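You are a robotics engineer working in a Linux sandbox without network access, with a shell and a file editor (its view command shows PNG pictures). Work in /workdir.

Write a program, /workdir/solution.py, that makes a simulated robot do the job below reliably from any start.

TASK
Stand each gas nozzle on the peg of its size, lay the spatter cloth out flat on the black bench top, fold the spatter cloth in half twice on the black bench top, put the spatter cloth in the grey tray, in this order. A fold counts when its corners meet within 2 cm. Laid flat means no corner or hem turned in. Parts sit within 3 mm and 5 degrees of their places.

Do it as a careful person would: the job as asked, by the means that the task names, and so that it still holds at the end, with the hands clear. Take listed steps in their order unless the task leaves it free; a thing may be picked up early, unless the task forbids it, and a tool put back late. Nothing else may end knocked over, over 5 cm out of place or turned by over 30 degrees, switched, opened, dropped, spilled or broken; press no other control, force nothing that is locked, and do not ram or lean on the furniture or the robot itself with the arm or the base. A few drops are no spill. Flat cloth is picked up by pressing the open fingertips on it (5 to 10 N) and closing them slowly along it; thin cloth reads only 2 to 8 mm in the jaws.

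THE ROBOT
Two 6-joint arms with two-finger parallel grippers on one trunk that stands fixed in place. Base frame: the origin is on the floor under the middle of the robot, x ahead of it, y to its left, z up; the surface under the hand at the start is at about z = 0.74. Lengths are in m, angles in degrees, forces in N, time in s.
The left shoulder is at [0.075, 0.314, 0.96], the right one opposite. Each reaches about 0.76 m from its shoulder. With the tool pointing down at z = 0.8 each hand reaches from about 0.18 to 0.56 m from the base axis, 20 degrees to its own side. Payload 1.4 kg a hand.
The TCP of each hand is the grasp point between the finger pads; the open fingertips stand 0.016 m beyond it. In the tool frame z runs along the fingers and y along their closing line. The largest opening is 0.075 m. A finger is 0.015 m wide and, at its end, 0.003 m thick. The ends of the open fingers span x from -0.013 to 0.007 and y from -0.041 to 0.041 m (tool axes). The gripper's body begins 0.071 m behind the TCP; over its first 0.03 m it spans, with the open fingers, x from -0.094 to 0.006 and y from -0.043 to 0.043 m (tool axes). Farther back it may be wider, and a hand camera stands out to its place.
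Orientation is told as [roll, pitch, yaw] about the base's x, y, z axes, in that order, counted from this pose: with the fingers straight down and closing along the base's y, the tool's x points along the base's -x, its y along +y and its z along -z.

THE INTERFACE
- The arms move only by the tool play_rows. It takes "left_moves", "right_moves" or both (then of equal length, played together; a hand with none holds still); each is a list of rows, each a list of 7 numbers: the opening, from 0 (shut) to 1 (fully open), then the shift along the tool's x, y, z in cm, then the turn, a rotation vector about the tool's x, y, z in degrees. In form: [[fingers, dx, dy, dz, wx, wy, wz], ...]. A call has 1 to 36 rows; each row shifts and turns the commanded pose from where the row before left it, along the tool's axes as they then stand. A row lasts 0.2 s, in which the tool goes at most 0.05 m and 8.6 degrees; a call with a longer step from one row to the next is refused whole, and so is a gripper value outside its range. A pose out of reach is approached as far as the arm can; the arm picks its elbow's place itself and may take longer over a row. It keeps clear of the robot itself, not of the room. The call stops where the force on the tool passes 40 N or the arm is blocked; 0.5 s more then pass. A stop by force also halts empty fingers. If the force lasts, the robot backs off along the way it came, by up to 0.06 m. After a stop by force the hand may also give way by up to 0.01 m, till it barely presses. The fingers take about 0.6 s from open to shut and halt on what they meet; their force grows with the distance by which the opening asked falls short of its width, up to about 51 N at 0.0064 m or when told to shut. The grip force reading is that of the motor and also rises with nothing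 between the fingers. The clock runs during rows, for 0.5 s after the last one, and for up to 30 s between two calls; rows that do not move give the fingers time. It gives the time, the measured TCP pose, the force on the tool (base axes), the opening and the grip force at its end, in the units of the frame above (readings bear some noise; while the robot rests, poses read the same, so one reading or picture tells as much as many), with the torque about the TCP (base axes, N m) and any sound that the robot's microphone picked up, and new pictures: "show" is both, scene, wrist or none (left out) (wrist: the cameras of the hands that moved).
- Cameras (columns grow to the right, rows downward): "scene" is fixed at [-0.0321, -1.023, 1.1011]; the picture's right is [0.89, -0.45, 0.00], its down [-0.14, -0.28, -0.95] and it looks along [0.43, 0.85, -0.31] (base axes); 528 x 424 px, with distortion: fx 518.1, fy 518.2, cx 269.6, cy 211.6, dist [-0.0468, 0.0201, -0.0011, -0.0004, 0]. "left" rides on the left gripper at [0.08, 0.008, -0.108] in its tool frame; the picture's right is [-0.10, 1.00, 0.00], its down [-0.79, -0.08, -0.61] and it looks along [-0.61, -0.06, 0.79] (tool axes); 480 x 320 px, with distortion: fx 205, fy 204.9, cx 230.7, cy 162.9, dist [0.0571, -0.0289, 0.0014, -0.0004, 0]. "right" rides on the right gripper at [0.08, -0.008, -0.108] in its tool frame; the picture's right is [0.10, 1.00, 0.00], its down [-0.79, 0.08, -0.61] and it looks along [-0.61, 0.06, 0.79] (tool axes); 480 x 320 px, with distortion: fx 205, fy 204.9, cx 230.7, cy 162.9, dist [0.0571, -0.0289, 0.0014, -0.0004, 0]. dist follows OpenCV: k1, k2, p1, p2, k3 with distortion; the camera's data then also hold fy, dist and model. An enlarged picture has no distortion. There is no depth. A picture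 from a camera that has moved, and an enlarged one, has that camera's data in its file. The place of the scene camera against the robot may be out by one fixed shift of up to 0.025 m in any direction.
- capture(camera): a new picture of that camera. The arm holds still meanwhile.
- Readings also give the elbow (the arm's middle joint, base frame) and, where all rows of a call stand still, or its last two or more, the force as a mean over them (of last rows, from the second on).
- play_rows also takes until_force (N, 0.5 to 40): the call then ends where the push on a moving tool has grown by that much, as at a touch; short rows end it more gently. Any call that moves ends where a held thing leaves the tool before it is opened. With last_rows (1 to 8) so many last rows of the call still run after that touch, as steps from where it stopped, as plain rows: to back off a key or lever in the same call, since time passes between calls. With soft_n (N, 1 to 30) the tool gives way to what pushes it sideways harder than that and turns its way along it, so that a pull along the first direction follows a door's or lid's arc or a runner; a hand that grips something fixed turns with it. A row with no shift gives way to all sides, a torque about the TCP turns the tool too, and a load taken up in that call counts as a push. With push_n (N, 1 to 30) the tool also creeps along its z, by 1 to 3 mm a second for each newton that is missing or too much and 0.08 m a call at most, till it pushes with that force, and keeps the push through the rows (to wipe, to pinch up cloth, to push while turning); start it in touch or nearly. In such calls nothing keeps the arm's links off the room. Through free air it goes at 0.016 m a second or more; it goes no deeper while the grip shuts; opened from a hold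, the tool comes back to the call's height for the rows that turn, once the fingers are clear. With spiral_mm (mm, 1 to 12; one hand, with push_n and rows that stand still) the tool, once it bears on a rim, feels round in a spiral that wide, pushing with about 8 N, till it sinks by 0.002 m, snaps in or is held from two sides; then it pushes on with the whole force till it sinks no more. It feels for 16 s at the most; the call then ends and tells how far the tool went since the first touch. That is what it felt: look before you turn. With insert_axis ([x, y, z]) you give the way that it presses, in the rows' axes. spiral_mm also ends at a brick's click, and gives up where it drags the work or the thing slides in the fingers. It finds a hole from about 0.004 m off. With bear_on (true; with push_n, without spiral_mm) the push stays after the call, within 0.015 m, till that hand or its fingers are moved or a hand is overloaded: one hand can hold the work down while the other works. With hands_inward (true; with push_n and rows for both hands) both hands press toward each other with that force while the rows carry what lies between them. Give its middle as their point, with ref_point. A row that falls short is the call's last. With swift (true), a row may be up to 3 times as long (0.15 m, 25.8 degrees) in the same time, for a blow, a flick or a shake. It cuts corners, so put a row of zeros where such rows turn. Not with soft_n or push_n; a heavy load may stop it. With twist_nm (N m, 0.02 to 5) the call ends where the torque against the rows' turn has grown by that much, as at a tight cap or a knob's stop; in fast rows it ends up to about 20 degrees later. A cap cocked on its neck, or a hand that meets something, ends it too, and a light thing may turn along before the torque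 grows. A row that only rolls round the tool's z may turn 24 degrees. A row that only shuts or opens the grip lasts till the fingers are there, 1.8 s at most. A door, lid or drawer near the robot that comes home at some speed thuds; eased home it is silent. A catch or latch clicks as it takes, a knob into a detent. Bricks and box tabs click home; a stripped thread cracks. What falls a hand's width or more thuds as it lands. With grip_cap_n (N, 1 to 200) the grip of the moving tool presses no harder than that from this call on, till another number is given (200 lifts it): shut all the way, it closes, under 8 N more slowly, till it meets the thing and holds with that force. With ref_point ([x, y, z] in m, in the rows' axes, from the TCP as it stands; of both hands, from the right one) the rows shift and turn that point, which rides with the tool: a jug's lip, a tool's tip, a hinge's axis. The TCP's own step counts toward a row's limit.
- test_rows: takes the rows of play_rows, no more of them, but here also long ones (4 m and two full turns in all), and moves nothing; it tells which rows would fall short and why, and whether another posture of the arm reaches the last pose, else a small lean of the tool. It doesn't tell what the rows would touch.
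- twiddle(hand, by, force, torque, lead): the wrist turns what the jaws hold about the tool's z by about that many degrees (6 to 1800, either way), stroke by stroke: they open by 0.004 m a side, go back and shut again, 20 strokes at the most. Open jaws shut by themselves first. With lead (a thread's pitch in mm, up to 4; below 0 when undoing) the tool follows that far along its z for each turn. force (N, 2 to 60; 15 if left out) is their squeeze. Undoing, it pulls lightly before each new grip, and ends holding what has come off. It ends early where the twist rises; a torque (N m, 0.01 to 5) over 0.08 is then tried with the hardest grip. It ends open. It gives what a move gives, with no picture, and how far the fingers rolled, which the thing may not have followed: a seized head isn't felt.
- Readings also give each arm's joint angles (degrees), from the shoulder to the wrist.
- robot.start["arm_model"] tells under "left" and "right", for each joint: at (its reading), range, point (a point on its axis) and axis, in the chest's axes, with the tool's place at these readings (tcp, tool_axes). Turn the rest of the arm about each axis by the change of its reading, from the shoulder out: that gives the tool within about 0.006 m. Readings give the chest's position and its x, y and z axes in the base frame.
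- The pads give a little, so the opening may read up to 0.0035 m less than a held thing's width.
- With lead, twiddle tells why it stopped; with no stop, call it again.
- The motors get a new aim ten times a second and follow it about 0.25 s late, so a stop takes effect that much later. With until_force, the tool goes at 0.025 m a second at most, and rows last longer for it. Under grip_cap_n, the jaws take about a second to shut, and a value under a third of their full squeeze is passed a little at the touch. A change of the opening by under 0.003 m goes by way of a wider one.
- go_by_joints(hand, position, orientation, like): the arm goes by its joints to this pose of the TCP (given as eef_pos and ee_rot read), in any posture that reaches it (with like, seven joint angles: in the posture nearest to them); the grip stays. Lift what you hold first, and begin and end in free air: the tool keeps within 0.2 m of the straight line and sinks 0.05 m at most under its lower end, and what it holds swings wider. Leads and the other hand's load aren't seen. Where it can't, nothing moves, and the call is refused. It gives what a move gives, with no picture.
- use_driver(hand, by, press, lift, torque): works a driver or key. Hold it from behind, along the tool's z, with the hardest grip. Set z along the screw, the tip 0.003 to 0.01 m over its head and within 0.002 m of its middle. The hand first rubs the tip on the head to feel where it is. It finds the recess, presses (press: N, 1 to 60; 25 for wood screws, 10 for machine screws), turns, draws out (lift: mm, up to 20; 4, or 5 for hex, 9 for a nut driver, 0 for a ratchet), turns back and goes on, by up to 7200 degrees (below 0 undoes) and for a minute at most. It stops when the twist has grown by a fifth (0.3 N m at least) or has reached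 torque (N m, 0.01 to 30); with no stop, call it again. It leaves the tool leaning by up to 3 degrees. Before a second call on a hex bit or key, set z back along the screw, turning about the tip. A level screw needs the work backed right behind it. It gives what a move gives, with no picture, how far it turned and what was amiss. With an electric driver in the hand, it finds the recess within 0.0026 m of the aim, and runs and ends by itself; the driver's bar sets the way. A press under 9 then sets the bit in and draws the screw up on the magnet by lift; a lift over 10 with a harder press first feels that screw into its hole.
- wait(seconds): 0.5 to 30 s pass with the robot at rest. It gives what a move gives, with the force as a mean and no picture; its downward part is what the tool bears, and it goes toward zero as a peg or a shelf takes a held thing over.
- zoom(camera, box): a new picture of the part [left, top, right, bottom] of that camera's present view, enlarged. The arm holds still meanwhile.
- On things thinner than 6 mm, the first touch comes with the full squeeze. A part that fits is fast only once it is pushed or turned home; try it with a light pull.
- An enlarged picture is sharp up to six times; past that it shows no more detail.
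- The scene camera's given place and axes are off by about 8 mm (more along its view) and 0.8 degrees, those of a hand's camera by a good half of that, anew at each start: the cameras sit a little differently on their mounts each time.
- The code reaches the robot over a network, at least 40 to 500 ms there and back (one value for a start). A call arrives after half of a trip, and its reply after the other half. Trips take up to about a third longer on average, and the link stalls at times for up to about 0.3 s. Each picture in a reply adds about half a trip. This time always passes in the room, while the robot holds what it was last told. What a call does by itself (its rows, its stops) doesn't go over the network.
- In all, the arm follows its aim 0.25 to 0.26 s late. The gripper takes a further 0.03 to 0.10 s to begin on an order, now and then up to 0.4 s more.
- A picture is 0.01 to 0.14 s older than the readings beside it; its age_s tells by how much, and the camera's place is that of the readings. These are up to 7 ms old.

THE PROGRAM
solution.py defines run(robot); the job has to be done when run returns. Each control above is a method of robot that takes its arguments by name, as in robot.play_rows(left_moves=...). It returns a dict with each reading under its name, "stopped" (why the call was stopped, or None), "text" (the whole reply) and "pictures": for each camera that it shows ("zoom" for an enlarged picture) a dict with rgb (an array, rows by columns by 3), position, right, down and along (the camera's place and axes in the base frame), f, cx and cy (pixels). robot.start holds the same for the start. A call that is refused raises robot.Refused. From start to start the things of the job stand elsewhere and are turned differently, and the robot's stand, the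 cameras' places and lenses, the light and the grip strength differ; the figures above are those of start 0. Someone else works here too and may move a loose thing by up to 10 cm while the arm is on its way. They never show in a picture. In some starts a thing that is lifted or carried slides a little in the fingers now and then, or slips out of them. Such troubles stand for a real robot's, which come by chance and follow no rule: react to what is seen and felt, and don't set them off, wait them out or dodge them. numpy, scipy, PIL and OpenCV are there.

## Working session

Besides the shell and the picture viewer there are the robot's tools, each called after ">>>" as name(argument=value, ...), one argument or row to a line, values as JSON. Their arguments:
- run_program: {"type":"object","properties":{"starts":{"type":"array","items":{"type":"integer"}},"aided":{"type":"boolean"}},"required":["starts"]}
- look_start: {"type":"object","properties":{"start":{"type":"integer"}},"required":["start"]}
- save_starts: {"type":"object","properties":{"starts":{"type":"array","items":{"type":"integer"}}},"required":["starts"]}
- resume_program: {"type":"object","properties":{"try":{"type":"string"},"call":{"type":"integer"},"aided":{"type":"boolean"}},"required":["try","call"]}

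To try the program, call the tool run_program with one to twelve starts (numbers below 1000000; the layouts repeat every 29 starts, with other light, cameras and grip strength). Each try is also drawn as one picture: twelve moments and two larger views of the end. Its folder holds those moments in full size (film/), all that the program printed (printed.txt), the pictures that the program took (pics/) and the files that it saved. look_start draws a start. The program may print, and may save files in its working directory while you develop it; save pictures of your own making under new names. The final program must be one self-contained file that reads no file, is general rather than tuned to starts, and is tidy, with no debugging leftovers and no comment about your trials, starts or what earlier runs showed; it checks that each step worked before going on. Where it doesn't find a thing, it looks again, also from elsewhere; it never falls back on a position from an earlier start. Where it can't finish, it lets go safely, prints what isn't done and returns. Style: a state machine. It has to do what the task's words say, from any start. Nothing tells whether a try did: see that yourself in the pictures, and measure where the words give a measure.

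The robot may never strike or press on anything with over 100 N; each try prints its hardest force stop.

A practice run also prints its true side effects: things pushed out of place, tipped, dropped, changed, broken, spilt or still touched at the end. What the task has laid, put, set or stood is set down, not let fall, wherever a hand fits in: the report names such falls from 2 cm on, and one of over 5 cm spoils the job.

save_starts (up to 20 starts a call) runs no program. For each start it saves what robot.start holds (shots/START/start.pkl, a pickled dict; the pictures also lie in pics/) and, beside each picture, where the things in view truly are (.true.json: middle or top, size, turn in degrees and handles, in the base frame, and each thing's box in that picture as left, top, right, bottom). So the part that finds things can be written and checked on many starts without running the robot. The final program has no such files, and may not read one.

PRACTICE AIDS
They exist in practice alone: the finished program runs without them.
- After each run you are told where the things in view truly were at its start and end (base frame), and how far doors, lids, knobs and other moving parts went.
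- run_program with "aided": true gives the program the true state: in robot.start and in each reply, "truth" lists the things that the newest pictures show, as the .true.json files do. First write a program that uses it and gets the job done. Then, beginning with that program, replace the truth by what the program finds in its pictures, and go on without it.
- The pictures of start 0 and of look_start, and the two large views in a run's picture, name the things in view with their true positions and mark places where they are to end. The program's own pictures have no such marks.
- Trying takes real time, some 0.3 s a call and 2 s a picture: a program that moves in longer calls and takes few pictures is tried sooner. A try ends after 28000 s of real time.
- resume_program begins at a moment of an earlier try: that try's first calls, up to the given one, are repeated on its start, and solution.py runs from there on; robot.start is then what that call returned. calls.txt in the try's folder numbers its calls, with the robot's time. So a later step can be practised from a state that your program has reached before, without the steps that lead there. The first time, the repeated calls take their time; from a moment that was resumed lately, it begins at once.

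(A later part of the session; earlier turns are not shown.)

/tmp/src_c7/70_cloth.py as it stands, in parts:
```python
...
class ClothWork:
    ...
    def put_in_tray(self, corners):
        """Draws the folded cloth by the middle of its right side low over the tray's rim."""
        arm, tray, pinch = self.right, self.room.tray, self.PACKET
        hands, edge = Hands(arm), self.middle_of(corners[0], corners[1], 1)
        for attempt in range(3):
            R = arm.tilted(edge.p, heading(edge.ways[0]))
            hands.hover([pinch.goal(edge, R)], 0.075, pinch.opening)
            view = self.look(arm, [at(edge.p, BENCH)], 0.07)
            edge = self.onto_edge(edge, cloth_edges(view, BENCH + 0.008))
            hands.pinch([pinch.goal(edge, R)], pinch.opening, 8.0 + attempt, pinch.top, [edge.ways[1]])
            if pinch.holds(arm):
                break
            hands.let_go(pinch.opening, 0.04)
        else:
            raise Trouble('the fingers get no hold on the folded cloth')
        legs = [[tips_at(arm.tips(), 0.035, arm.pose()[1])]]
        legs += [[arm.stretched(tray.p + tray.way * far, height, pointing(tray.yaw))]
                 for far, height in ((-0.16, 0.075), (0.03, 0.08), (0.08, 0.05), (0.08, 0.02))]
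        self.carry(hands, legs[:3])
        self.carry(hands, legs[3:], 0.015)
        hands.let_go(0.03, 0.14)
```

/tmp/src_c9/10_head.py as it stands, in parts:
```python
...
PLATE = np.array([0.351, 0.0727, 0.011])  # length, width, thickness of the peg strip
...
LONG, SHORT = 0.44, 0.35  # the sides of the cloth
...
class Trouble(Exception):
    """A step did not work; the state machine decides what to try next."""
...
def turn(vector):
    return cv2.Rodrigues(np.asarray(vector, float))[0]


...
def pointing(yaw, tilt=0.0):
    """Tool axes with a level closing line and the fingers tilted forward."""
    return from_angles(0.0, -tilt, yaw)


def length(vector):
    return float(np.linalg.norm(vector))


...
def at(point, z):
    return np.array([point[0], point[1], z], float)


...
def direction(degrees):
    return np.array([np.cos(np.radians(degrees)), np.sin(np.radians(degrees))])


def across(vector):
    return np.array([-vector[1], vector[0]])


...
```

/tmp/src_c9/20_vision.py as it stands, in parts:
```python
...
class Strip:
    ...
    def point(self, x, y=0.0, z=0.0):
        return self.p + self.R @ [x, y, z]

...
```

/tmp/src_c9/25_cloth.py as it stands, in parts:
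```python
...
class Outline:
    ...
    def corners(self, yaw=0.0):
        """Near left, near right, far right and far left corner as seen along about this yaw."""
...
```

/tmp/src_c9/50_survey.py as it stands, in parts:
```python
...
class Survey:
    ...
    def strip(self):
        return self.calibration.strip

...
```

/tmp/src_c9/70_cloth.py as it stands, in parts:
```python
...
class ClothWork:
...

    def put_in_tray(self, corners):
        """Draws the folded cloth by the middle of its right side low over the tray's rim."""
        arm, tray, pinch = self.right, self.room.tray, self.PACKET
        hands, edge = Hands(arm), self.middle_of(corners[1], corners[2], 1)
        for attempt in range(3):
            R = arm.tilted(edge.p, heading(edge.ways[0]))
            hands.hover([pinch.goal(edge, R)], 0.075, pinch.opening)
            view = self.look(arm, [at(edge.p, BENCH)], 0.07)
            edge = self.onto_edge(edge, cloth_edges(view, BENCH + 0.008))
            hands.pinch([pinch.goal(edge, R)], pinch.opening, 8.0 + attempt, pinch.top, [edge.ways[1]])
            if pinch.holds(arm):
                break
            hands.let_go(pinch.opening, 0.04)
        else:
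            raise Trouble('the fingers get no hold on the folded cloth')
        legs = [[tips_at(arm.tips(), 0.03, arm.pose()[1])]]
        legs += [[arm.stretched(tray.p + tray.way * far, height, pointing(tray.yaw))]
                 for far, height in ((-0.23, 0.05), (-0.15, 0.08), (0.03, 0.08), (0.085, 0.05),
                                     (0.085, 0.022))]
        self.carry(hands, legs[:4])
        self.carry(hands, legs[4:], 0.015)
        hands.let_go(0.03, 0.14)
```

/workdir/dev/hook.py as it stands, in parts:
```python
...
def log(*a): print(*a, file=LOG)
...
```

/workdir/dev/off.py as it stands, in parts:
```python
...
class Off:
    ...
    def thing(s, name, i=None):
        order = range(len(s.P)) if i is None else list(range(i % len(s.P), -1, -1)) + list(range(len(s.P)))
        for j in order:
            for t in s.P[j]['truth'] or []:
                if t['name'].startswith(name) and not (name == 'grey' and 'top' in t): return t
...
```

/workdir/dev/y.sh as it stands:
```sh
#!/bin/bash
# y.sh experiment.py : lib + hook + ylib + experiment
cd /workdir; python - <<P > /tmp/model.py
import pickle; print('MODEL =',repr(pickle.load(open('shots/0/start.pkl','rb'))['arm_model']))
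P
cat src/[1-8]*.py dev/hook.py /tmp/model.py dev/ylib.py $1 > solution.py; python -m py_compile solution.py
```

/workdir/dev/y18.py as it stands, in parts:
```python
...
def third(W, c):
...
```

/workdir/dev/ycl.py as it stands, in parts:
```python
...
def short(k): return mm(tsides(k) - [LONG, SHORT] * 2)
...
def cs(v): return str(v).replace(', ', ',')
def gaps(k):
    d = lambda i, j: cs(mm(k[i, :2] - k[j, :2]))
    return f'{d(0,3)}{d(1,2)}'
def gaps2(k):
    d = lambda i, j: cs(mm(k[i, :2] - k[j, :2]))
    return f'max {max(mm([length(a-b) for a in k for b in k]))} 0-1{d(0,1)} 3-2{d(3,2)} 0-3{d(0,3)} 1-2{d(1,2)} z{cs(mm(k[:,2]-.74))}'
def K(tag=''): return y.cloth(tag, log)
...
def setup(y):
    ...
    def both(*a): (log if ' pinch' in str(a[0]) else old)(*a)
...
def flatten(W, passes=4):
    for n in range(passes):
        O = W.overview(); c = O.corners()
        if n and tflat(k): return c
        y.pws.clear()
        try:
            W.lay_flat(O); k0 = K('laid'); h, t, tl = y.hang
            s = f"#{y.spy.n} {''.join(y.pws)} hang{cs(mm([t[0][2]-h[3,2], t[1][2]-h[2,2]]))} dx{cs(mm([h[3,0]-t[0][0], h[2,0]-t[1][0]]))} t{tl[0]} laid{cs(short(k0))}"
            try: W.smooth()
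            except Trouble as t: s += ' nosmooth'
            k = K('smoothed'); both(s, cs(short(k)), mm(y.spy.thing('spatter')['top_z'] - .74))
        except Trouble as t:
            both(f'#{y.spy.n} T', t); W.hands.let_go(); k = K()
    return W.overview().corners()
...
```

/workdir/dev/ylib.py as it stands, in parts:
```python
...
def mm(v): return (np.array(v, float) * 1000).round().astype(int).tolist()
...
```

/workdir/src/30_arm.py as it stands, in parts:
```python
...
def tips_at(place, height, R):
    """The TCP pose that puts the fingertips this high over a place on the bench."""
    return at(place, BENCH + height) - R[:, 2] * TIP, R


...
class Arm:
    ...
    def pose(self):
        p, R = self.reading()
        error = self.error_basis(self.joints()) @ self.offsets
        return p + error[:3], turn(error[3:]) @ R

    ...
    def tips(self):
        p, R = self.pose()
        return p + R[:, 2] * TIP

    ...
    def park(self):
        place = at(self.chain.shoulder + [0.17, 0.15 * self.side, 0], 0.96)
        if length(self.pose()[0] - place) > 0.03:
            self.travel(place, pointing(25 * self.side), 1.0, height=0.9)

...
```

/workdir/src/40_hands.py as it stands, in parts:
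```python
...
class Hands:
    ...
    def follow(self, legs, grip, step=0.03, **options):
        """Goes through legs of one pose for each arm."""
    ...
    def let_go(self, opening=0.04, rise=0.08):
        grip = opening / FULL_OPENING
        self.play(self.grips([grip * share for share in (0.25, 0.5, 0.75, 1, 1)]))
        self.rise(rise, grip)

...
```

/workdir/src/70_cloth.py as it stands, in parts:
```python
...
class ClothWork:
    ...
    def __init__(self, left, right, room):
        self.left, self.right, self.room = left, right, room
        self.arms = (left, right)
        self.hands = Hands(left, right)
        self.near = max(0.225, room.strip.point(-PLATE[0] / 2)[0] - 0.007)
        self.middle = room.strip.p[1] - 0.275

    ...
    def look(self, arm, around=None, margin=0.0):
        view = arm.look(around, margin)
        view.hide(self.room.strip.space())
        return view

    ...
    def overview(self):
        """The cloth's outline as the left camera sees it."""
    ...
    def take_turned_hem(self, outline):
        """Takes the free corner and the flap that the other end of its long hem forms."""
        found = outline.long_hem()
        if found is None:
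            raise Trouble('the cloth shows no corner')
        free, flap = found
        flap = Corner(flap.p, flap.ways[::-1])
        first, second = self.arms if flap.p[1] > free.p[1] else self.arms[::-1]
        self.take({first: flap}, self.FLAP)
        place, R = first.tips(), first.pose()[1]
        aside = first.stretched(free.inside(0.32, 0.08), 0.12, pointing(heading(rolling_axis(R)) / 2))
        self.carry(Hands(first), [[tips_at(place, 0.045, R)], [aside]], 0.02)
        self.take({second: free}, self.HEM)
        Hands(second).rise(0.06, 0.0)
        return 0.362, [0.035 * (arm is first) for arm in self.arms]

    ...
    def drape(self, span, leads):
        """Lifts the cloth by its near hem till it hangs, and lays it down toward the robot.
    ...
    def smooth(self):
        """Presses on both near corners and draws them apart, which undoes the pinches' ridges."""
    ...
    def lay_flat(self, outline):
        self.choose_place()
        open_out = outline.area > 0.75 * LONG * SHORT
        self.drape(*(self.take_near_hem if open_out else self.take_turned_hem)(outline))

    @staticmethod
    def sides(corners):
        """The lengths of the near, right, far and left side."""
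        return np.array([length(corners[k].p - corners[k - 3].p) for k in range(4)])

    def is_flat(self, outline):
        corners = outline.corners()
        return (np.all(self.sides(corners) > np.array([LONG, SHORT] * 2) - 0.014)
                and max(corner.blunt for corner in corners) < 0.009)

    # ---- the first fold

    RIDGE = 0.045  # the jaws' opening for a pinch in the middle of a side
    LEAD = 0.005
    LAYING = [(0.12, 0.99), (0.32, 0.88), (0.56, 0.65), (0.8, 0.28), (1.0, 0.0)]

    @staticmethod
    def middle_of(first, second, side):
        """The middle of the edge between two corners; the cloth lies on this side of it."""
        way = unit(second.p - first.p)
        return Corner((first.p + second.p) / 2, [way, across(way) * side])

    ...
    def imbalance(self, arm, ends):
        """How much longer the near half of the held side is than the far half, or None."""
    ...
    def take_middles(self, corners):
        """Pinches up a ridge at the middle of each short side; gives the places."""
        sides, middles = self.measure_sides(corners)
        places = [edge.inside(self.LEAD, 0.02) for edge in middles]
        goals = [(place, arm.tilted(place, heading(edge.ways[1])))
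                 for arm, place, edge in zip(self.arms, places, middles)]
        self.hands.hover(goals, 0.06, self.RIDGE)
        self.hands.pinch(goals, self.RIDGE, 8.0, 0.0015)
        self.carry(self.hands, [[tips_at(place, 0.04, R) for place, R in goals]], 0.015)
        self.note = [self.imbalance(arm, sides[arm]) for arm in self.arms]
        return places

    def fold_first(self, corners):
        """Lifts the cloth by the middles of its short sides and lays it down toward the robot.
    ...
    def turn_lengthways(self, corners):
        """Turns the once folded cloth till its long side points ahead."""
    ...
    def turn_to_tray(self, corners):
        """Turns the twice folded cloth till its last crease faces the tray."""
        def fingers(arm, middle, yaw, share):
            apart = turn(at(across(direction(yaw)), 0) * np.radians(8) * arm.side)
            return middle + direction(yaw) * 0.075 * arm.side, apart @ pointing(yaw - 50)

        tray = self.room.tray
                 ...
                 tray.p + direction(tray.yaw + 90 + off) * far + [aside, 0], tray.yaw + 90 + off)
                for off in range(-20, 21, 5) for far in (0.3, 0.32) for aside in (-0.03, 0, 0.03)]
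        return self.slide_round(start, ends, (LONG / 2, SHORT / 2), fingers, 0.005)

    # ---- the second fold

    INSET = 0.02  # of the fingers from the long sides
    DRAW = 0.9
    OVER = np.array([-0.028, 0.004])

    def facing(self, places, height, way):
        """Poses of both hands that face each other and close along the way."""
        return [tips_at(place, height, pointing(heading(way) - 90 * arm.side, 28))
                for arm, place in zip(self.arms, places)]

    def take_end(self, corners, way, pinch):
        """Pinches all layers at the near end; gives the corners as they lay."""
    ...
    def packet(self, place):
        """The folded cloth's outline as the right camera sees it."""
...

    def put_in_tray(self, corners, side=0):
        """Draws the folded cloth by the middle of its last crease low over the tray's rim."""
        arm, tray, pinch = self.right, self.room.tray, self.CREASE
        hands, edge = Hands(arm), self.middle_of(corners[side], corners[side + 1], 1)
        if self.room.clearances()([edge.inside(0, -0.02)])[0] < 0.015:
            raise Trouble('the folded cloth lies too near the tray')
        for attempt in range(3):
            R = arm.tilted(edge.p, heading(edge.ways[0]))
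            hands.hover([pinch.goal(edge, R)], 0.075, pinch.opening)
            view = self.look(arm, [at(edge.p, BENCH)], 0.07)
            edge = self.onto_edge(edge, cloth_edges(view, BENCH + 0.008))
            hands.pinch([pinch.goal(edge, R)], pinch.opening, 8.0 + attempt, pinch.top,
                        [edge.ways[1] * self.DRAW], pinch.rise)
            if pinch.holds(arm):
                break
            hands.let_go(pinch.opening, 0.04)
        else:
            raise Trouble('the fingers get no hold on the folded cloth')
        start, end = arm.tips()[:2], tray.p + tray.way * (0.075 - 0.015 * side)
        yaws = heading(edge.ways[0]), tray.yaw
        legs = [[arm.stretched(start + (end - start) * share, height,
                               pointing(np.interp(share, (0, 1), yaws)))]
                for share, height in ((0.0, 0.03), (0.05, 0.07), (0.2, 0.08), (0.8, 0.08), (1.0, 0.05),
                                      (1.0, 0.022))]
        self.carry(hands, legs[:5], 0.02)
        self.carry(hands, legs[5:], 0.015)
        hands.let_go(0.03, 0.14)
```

```bash
cd /workdir; cat dev/y15.py dev/y18.py; cat src/25_cloth.py
```

```text
exec(open('/workdir/dev/ycl.py').read())
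STARTS = [1,2,3,5,6,9,10,14,16,17,20,21]
def ok2(k, lim=40): return max(length(a - b) for a in k for b in k) < lim / 1000
def second(W, c, side):
    end = W.turn_lengthways(c); k = K('turned'); both(f'#{y.spy.n} turned', gaps(k), round(end[1]))
    c = W.overview().corners(end[1]); log('  seen', mm([q.p for q in c])); way = direction(end[1]); A = np.array([way, across(way)])
    def found(w, r, *a): k = K('far'); log('  far', [f and mm(f.p) for f in r], mm(k[1]), mm(k[2]))
    wrap(ClothWork, 'find_far_end', found)
    st = {}
    def step(h, r, *a, **kw):
        if 'k' in st:
            k = K('comb'); y.L.look([y.L.tips()], .09); len(h.arms) == 1 and h.arms[0] is y.L and y.R.look()
            log('  COMB', h.arms[0].name[0], cs([mm(A @ (q - st['k'][1])[:2]) + mm([q[2] - .74]) for q in k]), 'L', mm(A @ (y.L.tips() - st['k'][1])[:2]), mm(y.L.tips()[2] - .74))
    wrap(Hands, 'follow', step); wrap(Hands, 'set_down', step)
    def comb(w, *a): st['k'] = K('held'); [q.look([q.tips()], .06) for q in W.arms]; both(f'#{y.spy.n} held', y.pws[-1], y.ins)
    wrap(ClothWork, 'comb_out', before=comb)
    def ended(w, r, c, way): y.ins = cs([mm([(a.tips()[:2] - e.p) @ way, (e.p - a.tips()[:2]) @ across(way) * a.side]) for a, e in zip(w.arms, r)])
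    wrap(ClothWork, 'take_end', ended)
    mid, yaw = W.fold_second(c); st.clear(); k = K('f2'); k[:, :2] = k[:, :2] @ A.T; both(f'#{y.spy.n} f2', gaps2(k))
    c = W.packet(mid).corners(yaw); log('  seen', mm(W.sides(c)))
    if not ok2(k, 70): return
    if not side:
        mid, yaw = W.turn_to_tray(c); k = K('t2'); both(f'#{y.spy.n} t2', gaps2(k))
        c = W.packet(mid).corners(yaw); log('  seen', mm(W.sides(c)))
    W.put_in_tray(c, side); y.R.look(); y.R.park(); both(f'#{y.spy.n} tray', y.pws[-1], gaps2(K()))
def go(y):
    W = setup(y); i = STARTS.index(y.k)
    W.PACE = [.02, .048][i % 2]; side = i // 2 % 2
    W.COMB = [(.008, .014, .09), (.012, .011, .09), (.006, .011, .09)][i % 3]; both(W.PACE, W.COMB, side)
    c = flatten(W, 4); k = K()
    both('seen', cs(mm(W.sides(c) - [LONG, SHORT] * 2)), cs(mm([q.blunt for q in c])))
    if min(short(k)) < -25: return
    W.fold_first(c); k = K('f1'); both(f'#{y.spy.n} f1', gaps(k), 'imb', cs([v and round(v * 1000) for v in W.note]))
    c = W.overview().corners(); log('  seen', mm(W.sides(c)))
    second(W, c, side)
exec(open('/workdir/dev/ycl.py').read())
def shot(tag, arms=()):
    k = K(tag); log(f'#{y.spy.n} SHOT', tag, cs(mm(k - [0, 0, .74])))
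    for a in arms: a.look()
    return k
def rel(k, way):
    k = k.copy(); k[:, :2] = k[:, :2] @ np.array([way, across(way)]).T; return k
def third(W, c):
    y.pws.clear(); st = {}
    def found(w, r, *a): k = K('far'); log('  far', [f and mm(f.p) for f in r], mm(k[1]), mm(k[2]))
    wrap(ClothWork, 'find_far_end', found)
    def step(h, r, *a, **kw):
        if 'k' in st and h.arms == (y.L,):
            k = K('comb'); y.L.look([y.L.tips()], .09); A = st['A']
            log('  COMB', cs([mm(A @ (q - st['k'][1])[:2]) + mm([q[2] - .74]) for q in k]), 'L', mm(A @ (y.L.tips() - st['k'][1])[:2]), mm(y.L.tips()[2] - .74))
    wrap(Hands, 'follow', step)
    def comb(w, places, way):
        st['k'] = k = K('held'); st['A'] = A = np.array([way, across(way)])
        both(f'#{y.spy.n} held', y.pws[-1], y.ins, 'half', cs(mm(np.nan_to_num(W.note))), 'L', cs(mm(A @ (y.L.tips() - k[1])[:2])), 'z', cs(mm(k[[0, 3], 2] - .74)), 'far', mm(k[1, 0]))
    wrap(ClothWork, 'comb_out', before=comb)
    def ended(w, r, c, way, *a): y.ins = cs([mm([(a.tips()[:2] - e.p) @ way, (e.p - a.tips()[:2]) @ across(way) * a.side]) for a, e in zip(w.arms, r)])
    wrap(ClothWork, 'take_end', ended)
    mid, way = W.fold_second(c); st.clear(); k = K('free'); both(f'#{y.spy.n} f2', gaps2(rel(k, way)), mm(y.spy.thing('spatter')['top_z'] - .74))
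    c = W.packet(mid).corners(heading(way)); log('  seen', mm(W.sides(c))); return c, k
def go(y):
    W = setup(y); y.R.park(); y.L.look_from([.3, 0, .99], 0, 0.); c = Outline([W.look(y.L)]).corners(-10); third(W, c)


# ---------------------------------------------------------------- the bench and the tray

class Room:
    """A map of what stands in the way on the bench: pale things, the tray and the strip."""

    GRID = Grid((0.05, -0.85), (1.0, 0.95), 0.005)

    def __init__(self, strip):
        self.strip, self.tray = strip, None
        self.pale, self.bare = np.zeros((2, *self.GRID.shape), bool)

    def add(self, view):
        lightness, plain = view.pale()
        lightness, seen = view.from_above(lightness, self.GRID, BENCH)
        plain = seen & (view.from_above(plain.astype(np.uint8), self.GRID, BENCH)[0] > 0)
        pale = (plain & (lightness > 0.5)).astype(np.uint8)
        things = np.zeros_like(pale)
        for contour in cv2.findContours(pale, cv2.RETR_EXTERNAL, cv2.CHAIN_APPROX_SIMPLE)[0]:
            if cv2.contourArea(contour) * self.GRID.step ** 2 > 0.003:
                cv2.fillConvexPoly(things, cv2.convexHull(contour), 1)
        self.pale |= things > 0
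        self.bare |= plain & (things == 0) & (np.abs(lightness) < 0.3)

    def clearances(self, low_things=True):
        """A function that gives the distance of points from the things; negative inside."""
        taken = (self.pale & ~self.bare).astype(np.uint8)
        taken = cv2.morphologyEx(taken, cv2.MORPH_OPEN, np.ones((3, 3)))
        taken = cv2.morphologyEx(taken, cv2.MORPH_CLOSE, np.ones((15, 15)))
        boxes = [rectangle(self.strip.p, np.degrees(self.strip.pose[2]), *PLATE[:2])]
        boxes += [self.tray.corners] if self.tray else []
        for box in boxes if low_things else []:
            cv2.fillConvexPoly(taken, self.GRID.cell(box)[:, ::-1].round().astype(np.int32), 1)
        distances = np.minimum(cv2.distanceTransform(1 - taken, cv2.DIST_L2, 5), 100)
        distances -= cv2.distanceTransform(taken, cv2.DIST_L2, 5)
        return lambda points: self.GRID.step * map_coordinates(
            distances, self.GRID.cell(points).T, order=1, mode='nearest')


class Tray:
    """The tray as a pale square; its way is the axis that points most to the right."""

    def __init__(self, view):
        lightness, plain = view.pale()
        votes = np.where(plain, np.clip(lightness * 4 - 0.8, -0.4, 1), 0)
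        size, z = (TRAY_SIDE, TRAY_SIDE), BENCH + TRAY_HEIGHT
        grid = Grid(view.p[:2] - 0.6, view.p[:2] + 0.6, 0.008)
        _, place, yaw = best_box(view, votes, grid, z, size, range(-45, 45, 6))
        grid = Grid(place - 0.24, place + 0.24, 0.003)
        match, self.p, yaw = best_box(view, votes, grid, z, size, np.arange(-6, 7, 1.5) + yaw)
        self.yaw = wrapped(yaw, 90)
        self.way = -across(direction(self.yaw))
        self.corners = rectangle(self.p, self.yaw, *size)
        self.match, self.found = match, match > 0.6


# ---------------------------------------------------------------- the cloth in the picture

def cloth_mask(view):
    orange = ((view.warmth > 0.14) & (view.redness > 0.28 * view.warmth)
              & (view.redness < 0.85 * view.warmth) & (view.hidden == 0))
    return cv2.morphologyEx(orange.astype(np.uint8), cv2.MORPH_OPEN, np.ones((3, 3)))


def cloth_patches(view, z):
    """The contours of all large pieces of cloth in the picture."""
    contours, _ = cv2.findContours(cloth_mask(view), cv2.RETR_EXTERNAL, cv2.CHAIN_APPROX_NONE)
    least = min(0.01 * view.hidden.size, (0.04 * view.f / (view.p[2] - z)) ** 2)
    return [contour[:, 0] for contour in contours if cv2.contourArea(contour) > least]


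def cloth_edges(view, z=BENCH + 0.002):
    """Points of the cloth's outline that are really seen, on a level plane."""
    pixels = np.vstack(cloth_patches(view, z) + [np.zeros((0, 2), int)])
    margin = 2 * int(2 + view.f / 80) + 1
    blind = cv2.dilate(view.hidden, np.ones((margin, margin)))
    blind[:3] = blind[-3:] = blind[:, :3] = blind[:, -3:] = 1
    return view.on_plane(pixels[blind[pixels[:, 1], pixels[:, 0]] == 0], z)[:, :2]


def fitted_line(points, way):
    """A point on the line through the points, and its direction as near as may be to the way."""
    line = cv2.fitLine(points.astype(np.float32), cv2.DIST_L1, 0, 1e-4, 1e-3).ravel().astype(float)
    return line[2:], line[:2] * np.sign(line[:2] @ way)


class Corner:
    """A corner of the cloth and the ways in which its two hems leave it."""

    def __init__(self, p, ways, blunt=0.0):
        self.p, self.ways, self.blunt = p, ways, blunt

    @property
    def angle(self):
        return float(np.degrees(np.arccos(np.clip(self.ways[0] @ self.ways[1], -1, 1))))

    def inside(self, first, second):
        """The place so far along the first hem and so far along the second."""
        return self.p + self.ways[0] * first + self.ways[1] * second

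    def on_outline(self, edges, within=0.04, span=(0.006, 0.05)):
        """This corner as these outline points show it, or None."""
        near = edges[np.linalg.norm(edges - self.p, axis=1) < within + span[1]]
        if len(near) < 10:
            return None
        tip = near[np.argmin(near @ (self.ways[0] + self.ways[1]))]
        offsets = edges - tip
        distances = np.linalg.norm(offsets, axis=1)
        lines = []
        for way, other in (self.ways, self.ways[::-1]):
            hem = edges[(distances > span[0]) & (distances < span[1])
                        & (offsets @ way > offsets @ other)]
            if len(hem) < 5 or np.ptp(hem @ way) < 0.012:
                return None
            lines.append(fitted_line(hem, way))
        corner = Corner(tip, [way for _, way in lines])
        if length(tip - self.p) > within or not 50 < corner.angle < 130:
            return None
        normals = np.array([across(way) for _, way in lines])
        crossing = np.linalg.solve(normals, [across(way) @ point for point, way in lines])
        corner.blunt = float(np.linalg.norm(near - crossing, axis=1).min())
        corner.p = crossing if corner.blunt < 0.006 else tip
        return corner

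    def on_cloth(self, view, within=0.05):
        """This corner where it lies on top of other cloth, found by its hems' shadows, or None."""
        grid = Grid(self.p - 0.12, self.p + 0.12, 0.001)
        inner = cv2.erode(cloth_mask(view), np.ones((9, 9))).astype(np.float32)
        light, seen = view.from_above(view.light, grid, BENCH + 0.004)
        inner = view.from_above(inner, grid, BENCH + 0.004)[0] * seen
        around = (cv2.GaussianBlur(light * inner, (0, 0), 4)
                  / (cv2.GaussianBlur(inner, (0, 0), 4) + 1e-3))
        dark = (around - cv2.GaussianBlur(light, (0, 0), 0.8)) * (inner > 0.99)
        dark = np.clip(dark / np.sqrt((dark ** 2).sum() / (inner.sum() + 1) + 1e-12), -1.0, 1.0)
        steps = np.arange(-within, within, grid.step)
        places = self.p + np.stack(np.meshgrid(steps, steps), -1).reshape(-1, 2)
        scores, ways = [], []
        for way in self.ways:
            trials = [direction(heading(way) + off) for off in range(-18, 19, 2)]
            lines = np.array([map_coordinates(
                dark, grid.cell(places[:, None] + np.linspace(0.002, 0.06, 30)[:, None] * trial).T,
                order=1).mean(0) for trial in trials])
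            scores.append(lines.max(0))
            ways.append(np.array(trials)[lines.argmax(0)])
        best = np.argmax(np.sqrt(np.maximum(scores, 0)).sum(0))
        corner = Corner(places[best], [way[best] for way in ways])
        corner.score = [score[best] for score in scores]
        return corner if min(corner.score) > 0.2 else None


class Outline:
    """The cloth's outline on the bench, from views of one camera."""

    GRID = Grid((0.05, -0.85), (0.95, 0.6), 0.002)

    def __init__(self, views, z=BENCH + 0.002):
        cloth, seen = np.zeros((2, *self.GRID.shape), bool)
        for view in views:
            mask = np.zeros_like(view.hidden)
            cv2.drawContours(mask, [patch[:, None] for patch in cloth_patches(view, z)], -1, 1, -1)
            mask, shown = view.from_above(mask, self.GRID, z)
            cloth |= shown & (mask > 0)
            seen |= shown
        _, labels, boxes, _ = cv2.connectedComponentsWithStats(
            cv2.dilate(cloth.astype(np.uint8), np.ones((25, 25))))
        self.found = len(boxes) > 1
        if not self.found:
            return
        cloth &= labels == 1 + boxes[1:, 4].argmax()
        points = self.GRID.place(np.argwhere(cloth)).astype(np.float32)
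        self.hull = cv2.convexHull(points)[:, 0].astype(float)
        self.area = cv2.contourArea(self.hull.astype(np.float32))
        edges = np.vstack([cloth_edges(view, z) for view in views])
        low, high = self.hull.min(0) - 0.01, self.hull.max(0) + 0.01
        self.edges = edges[((edges > low) & (edges < high)).all(1)]
        blind = cv2.dilate((~seen).astype(np.uint8), np.ones((7, 7)))
        self.whole = not blind[tuple(self.GRID.cell(self.polygon()).round().astype(int).T)].any()

    def polygon(self):
        return cv2.approxPolyDP(self.hull.astype(np.float32), 0.012, True)[:, 0].astype(float)

    def corners(self, yaw=0.0):
        """Near left, near right, far right and far left corner as seen along about this yaw."""
        middle, size, angle = cv2.minAreaRect(self.hull.astype(np.float32))
        quarters = round((yaw - angle) / 90)
        box = rectangle(middle, angle + 90 * quarters, *(size[::-1] if quarters % 2 else size))
        corners = []
        for k, (sideways, lengthways) in enumerate([(1, 3), (0, 2), (3, 1), (2, 0)]):
            guess = Corner(box[k], [unit(box[sideways] - box[k]), unit(box[lengthways] - box[k])])
            corner = guess.on_outline(self.edges, 0.07, (0.025, 0.09))
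            if corner is None:
                guess.blunt = float(np.linalg.norm(self.hull - guess.p, axis=1).min())
            corners.append(corner or guess)
        return corners

    def long_hem(self):
        """The best square corner, and where the other end of its long hem lies if turned in."""
        polygon, options = self.polygon(), []
        for k, vertex in enumerate(polygon):
            ways = [unit(polygon[(k + step) % len(polygon)] - vertex) for step in (1, -1)]
            for guess in (Corner(vertex, ways), Corner(vertex, ways[::-1])):
                corner = guess.on_outline(self.edges, 0.03, (0.01, 0.14))
                if corner is not None:
                    opposite = np.linalg.norm(self.hull - corner.inside(LONG, SHORT), axis=1).min()
                    options.append((abs(corner.angle - 90) / 200 + opposite, corner))
        if not options:
            return None
        free = min(options, key=lambda option: option[0])[1]
        inward = across(free.ways[0]) * np.sign(across(free.ways[0]) @ free.ways[1])
        along, deep = ((self.edges - free.p) @ way for way in (free.ways[0], inward))
        hem_end = along[np.abs(deep) < 0.01].max()
        crease = self.edges[(deep > 0.015) & (deep < 0.15) & (along > hem_end - 0.03)]
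        if len(crease) < 5:
            return None
        origin, way = fitted_line(crease, inward)
        ways = [mirrored(hem, np.zeros(2), way) for hem in (-free.ways[0], inward)]
        return free, Corner(mirrored(free.inside(LONG, 0), origin, way), ways)
```

```bash
cd /workdir; cp -r src /tmp/src_c12; python - <<'E'
import re
p='src/70_cloth.py'; s=open(p).read()
s=s.replace("room.strip.point(-PLATE[0] / 2)[0] - 0.007)","room.strip.point(-PLATE[0] / 2)[0] + 0.003)")
s=s.replace("[0.035 * (arm is first)","[0.06 * (arm is first)")
s=s.replace("LEAD = 0.005","LEAD = 0.002").replace("np.array([-0.028, 0.004])","np.array([-0.010, 0.004])")
s=s.replace("""            apart = turn(at(across(direction(yaw)), 0) * np.radians(8) * arm.side)
            return middle + direction(yaw) * 0.075 * arm.side, apart @ pointing(yaw - 50)
""","""            return middle + direction(yaw + 40) * 0.085 * arm.side, pointing(yaw - 50)
""")
s=s.replace("""        self.drape(*(self.take_near_hem if open_out else self.take_turned_hem)(outline))
""","""        self.drape(*(self.take_near_hem if open_out else self.take_turned_hem)(outline))
        if open_out:
            self.smooth()
""")
s=s.replace("""        self.note = [self.imbalance(arm, sides[arm]) for arm in self.arms]
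        return places
""","""        self.note = imbalances = [self.imbalance(arm, sides[arm]) for arm in self.arms]
        if max(abs(imbalance or 0.0) for imbalance in imbalances) > self.UNEVEN:
            raise Trouble('the cloth is not held at its middle')
        return places
""")
s=s.replace("    LEAD = 0.002\n","    LEAD = 0.002\n    UNEVEN = 0.02\n")
s=s.replace("def put_in_tray(self, corners, side=0):","def put_in_tray(self, corners):").replace("self.middle_of(corners[side], corners[side + 1], 1)","self.middle_of(corners[0], corners[1], 1)").replace("(0.075 - 0.015 * side)","0.08")
open(p,'w').write(s)
E
cat > dev/y19.py <<'E'
exec(open('/workdir/dev/y18.py').read())
STARTS = [1,2,3,5,6,9,10,14,16,17,20,24]
def ok2(k, lim=40): return max(length(a - b) for a in k for b in k) < lim / 1000
def flat(W):
    for n in range(5):
        O = W.overview(); c = O.corners(); k = K()
        if n or W.again: both(f'#{y.spy.n} L', ''.join(y.pws), cs(short(k)), 'seen', cs(mm(W.sides(c) - [LONG, SHORT] * 2)), cs(mm([q.blunt for q in c])), 'x', cs(mm(k[:2, 0] - W.near)), 'top', mm(y.spy.thing('spatter')['top_z'] - .74))
        if W.is_flat(O) and (n or not W.again): return c
        y.pws.clear()
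        try: W.lay_flat(O)
        except Trouble as t: both(f'#{y.spy.n} T', t); W.hands.let_go()
def go(y):
    W = setup(y); i = STARTS.index(y.k); W.again = False; W.PACE = .04
    W.OVER = np.array([[-.006, -.014][i % 2], .004]); both(W.OVER)
    for n in range(3):
        c = flat(W)
        if c is None: return
        try: W.fold_first(c); break
        except Trouble as t:
            both(f'#{y.spy.n} T', t, cs([v and round(v * 1000) for v in W.note])); W.again = True
            W.hands.follow([[tips_at(a.tips(), .012, a.pose()[1]) for a in W.arms]], 0.0, .01); W.hands.let_go(.045)
    else: return
    k = K('f1'); both(f'#{y.spy.n} f1', gaps(k), 'imb', cs([v and round(v * 1000) for v in W.note]))
    c = W.overview().corners(); both('  seen', cs(mm(W.sides(c))))
    end = W.turn_lengthways(c); k = K('turned'); both(f'#{y.spy.n} turned', gaps(k), round(end[1]))
    c = W.overview().corners(end[1]); c, k = third(W, c)
    if not ok2(k, 70): return
    mid, yaw = W.turn_to_tray(c); k = K('t2'); both(f'#{y.spy.n} t2', gaps2(k))
    c = W.packet(mid).corners(yaw); log('  seen', mm(W.sides(c)))
    W.put_in_tray(c); y.R.look(); y.R.park(); both(f'#{y.spy.n} tray', y.pws[-1], gaps2(K()))
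E
dev/y.sh dev/y19.py
```

```text
(no output)
```

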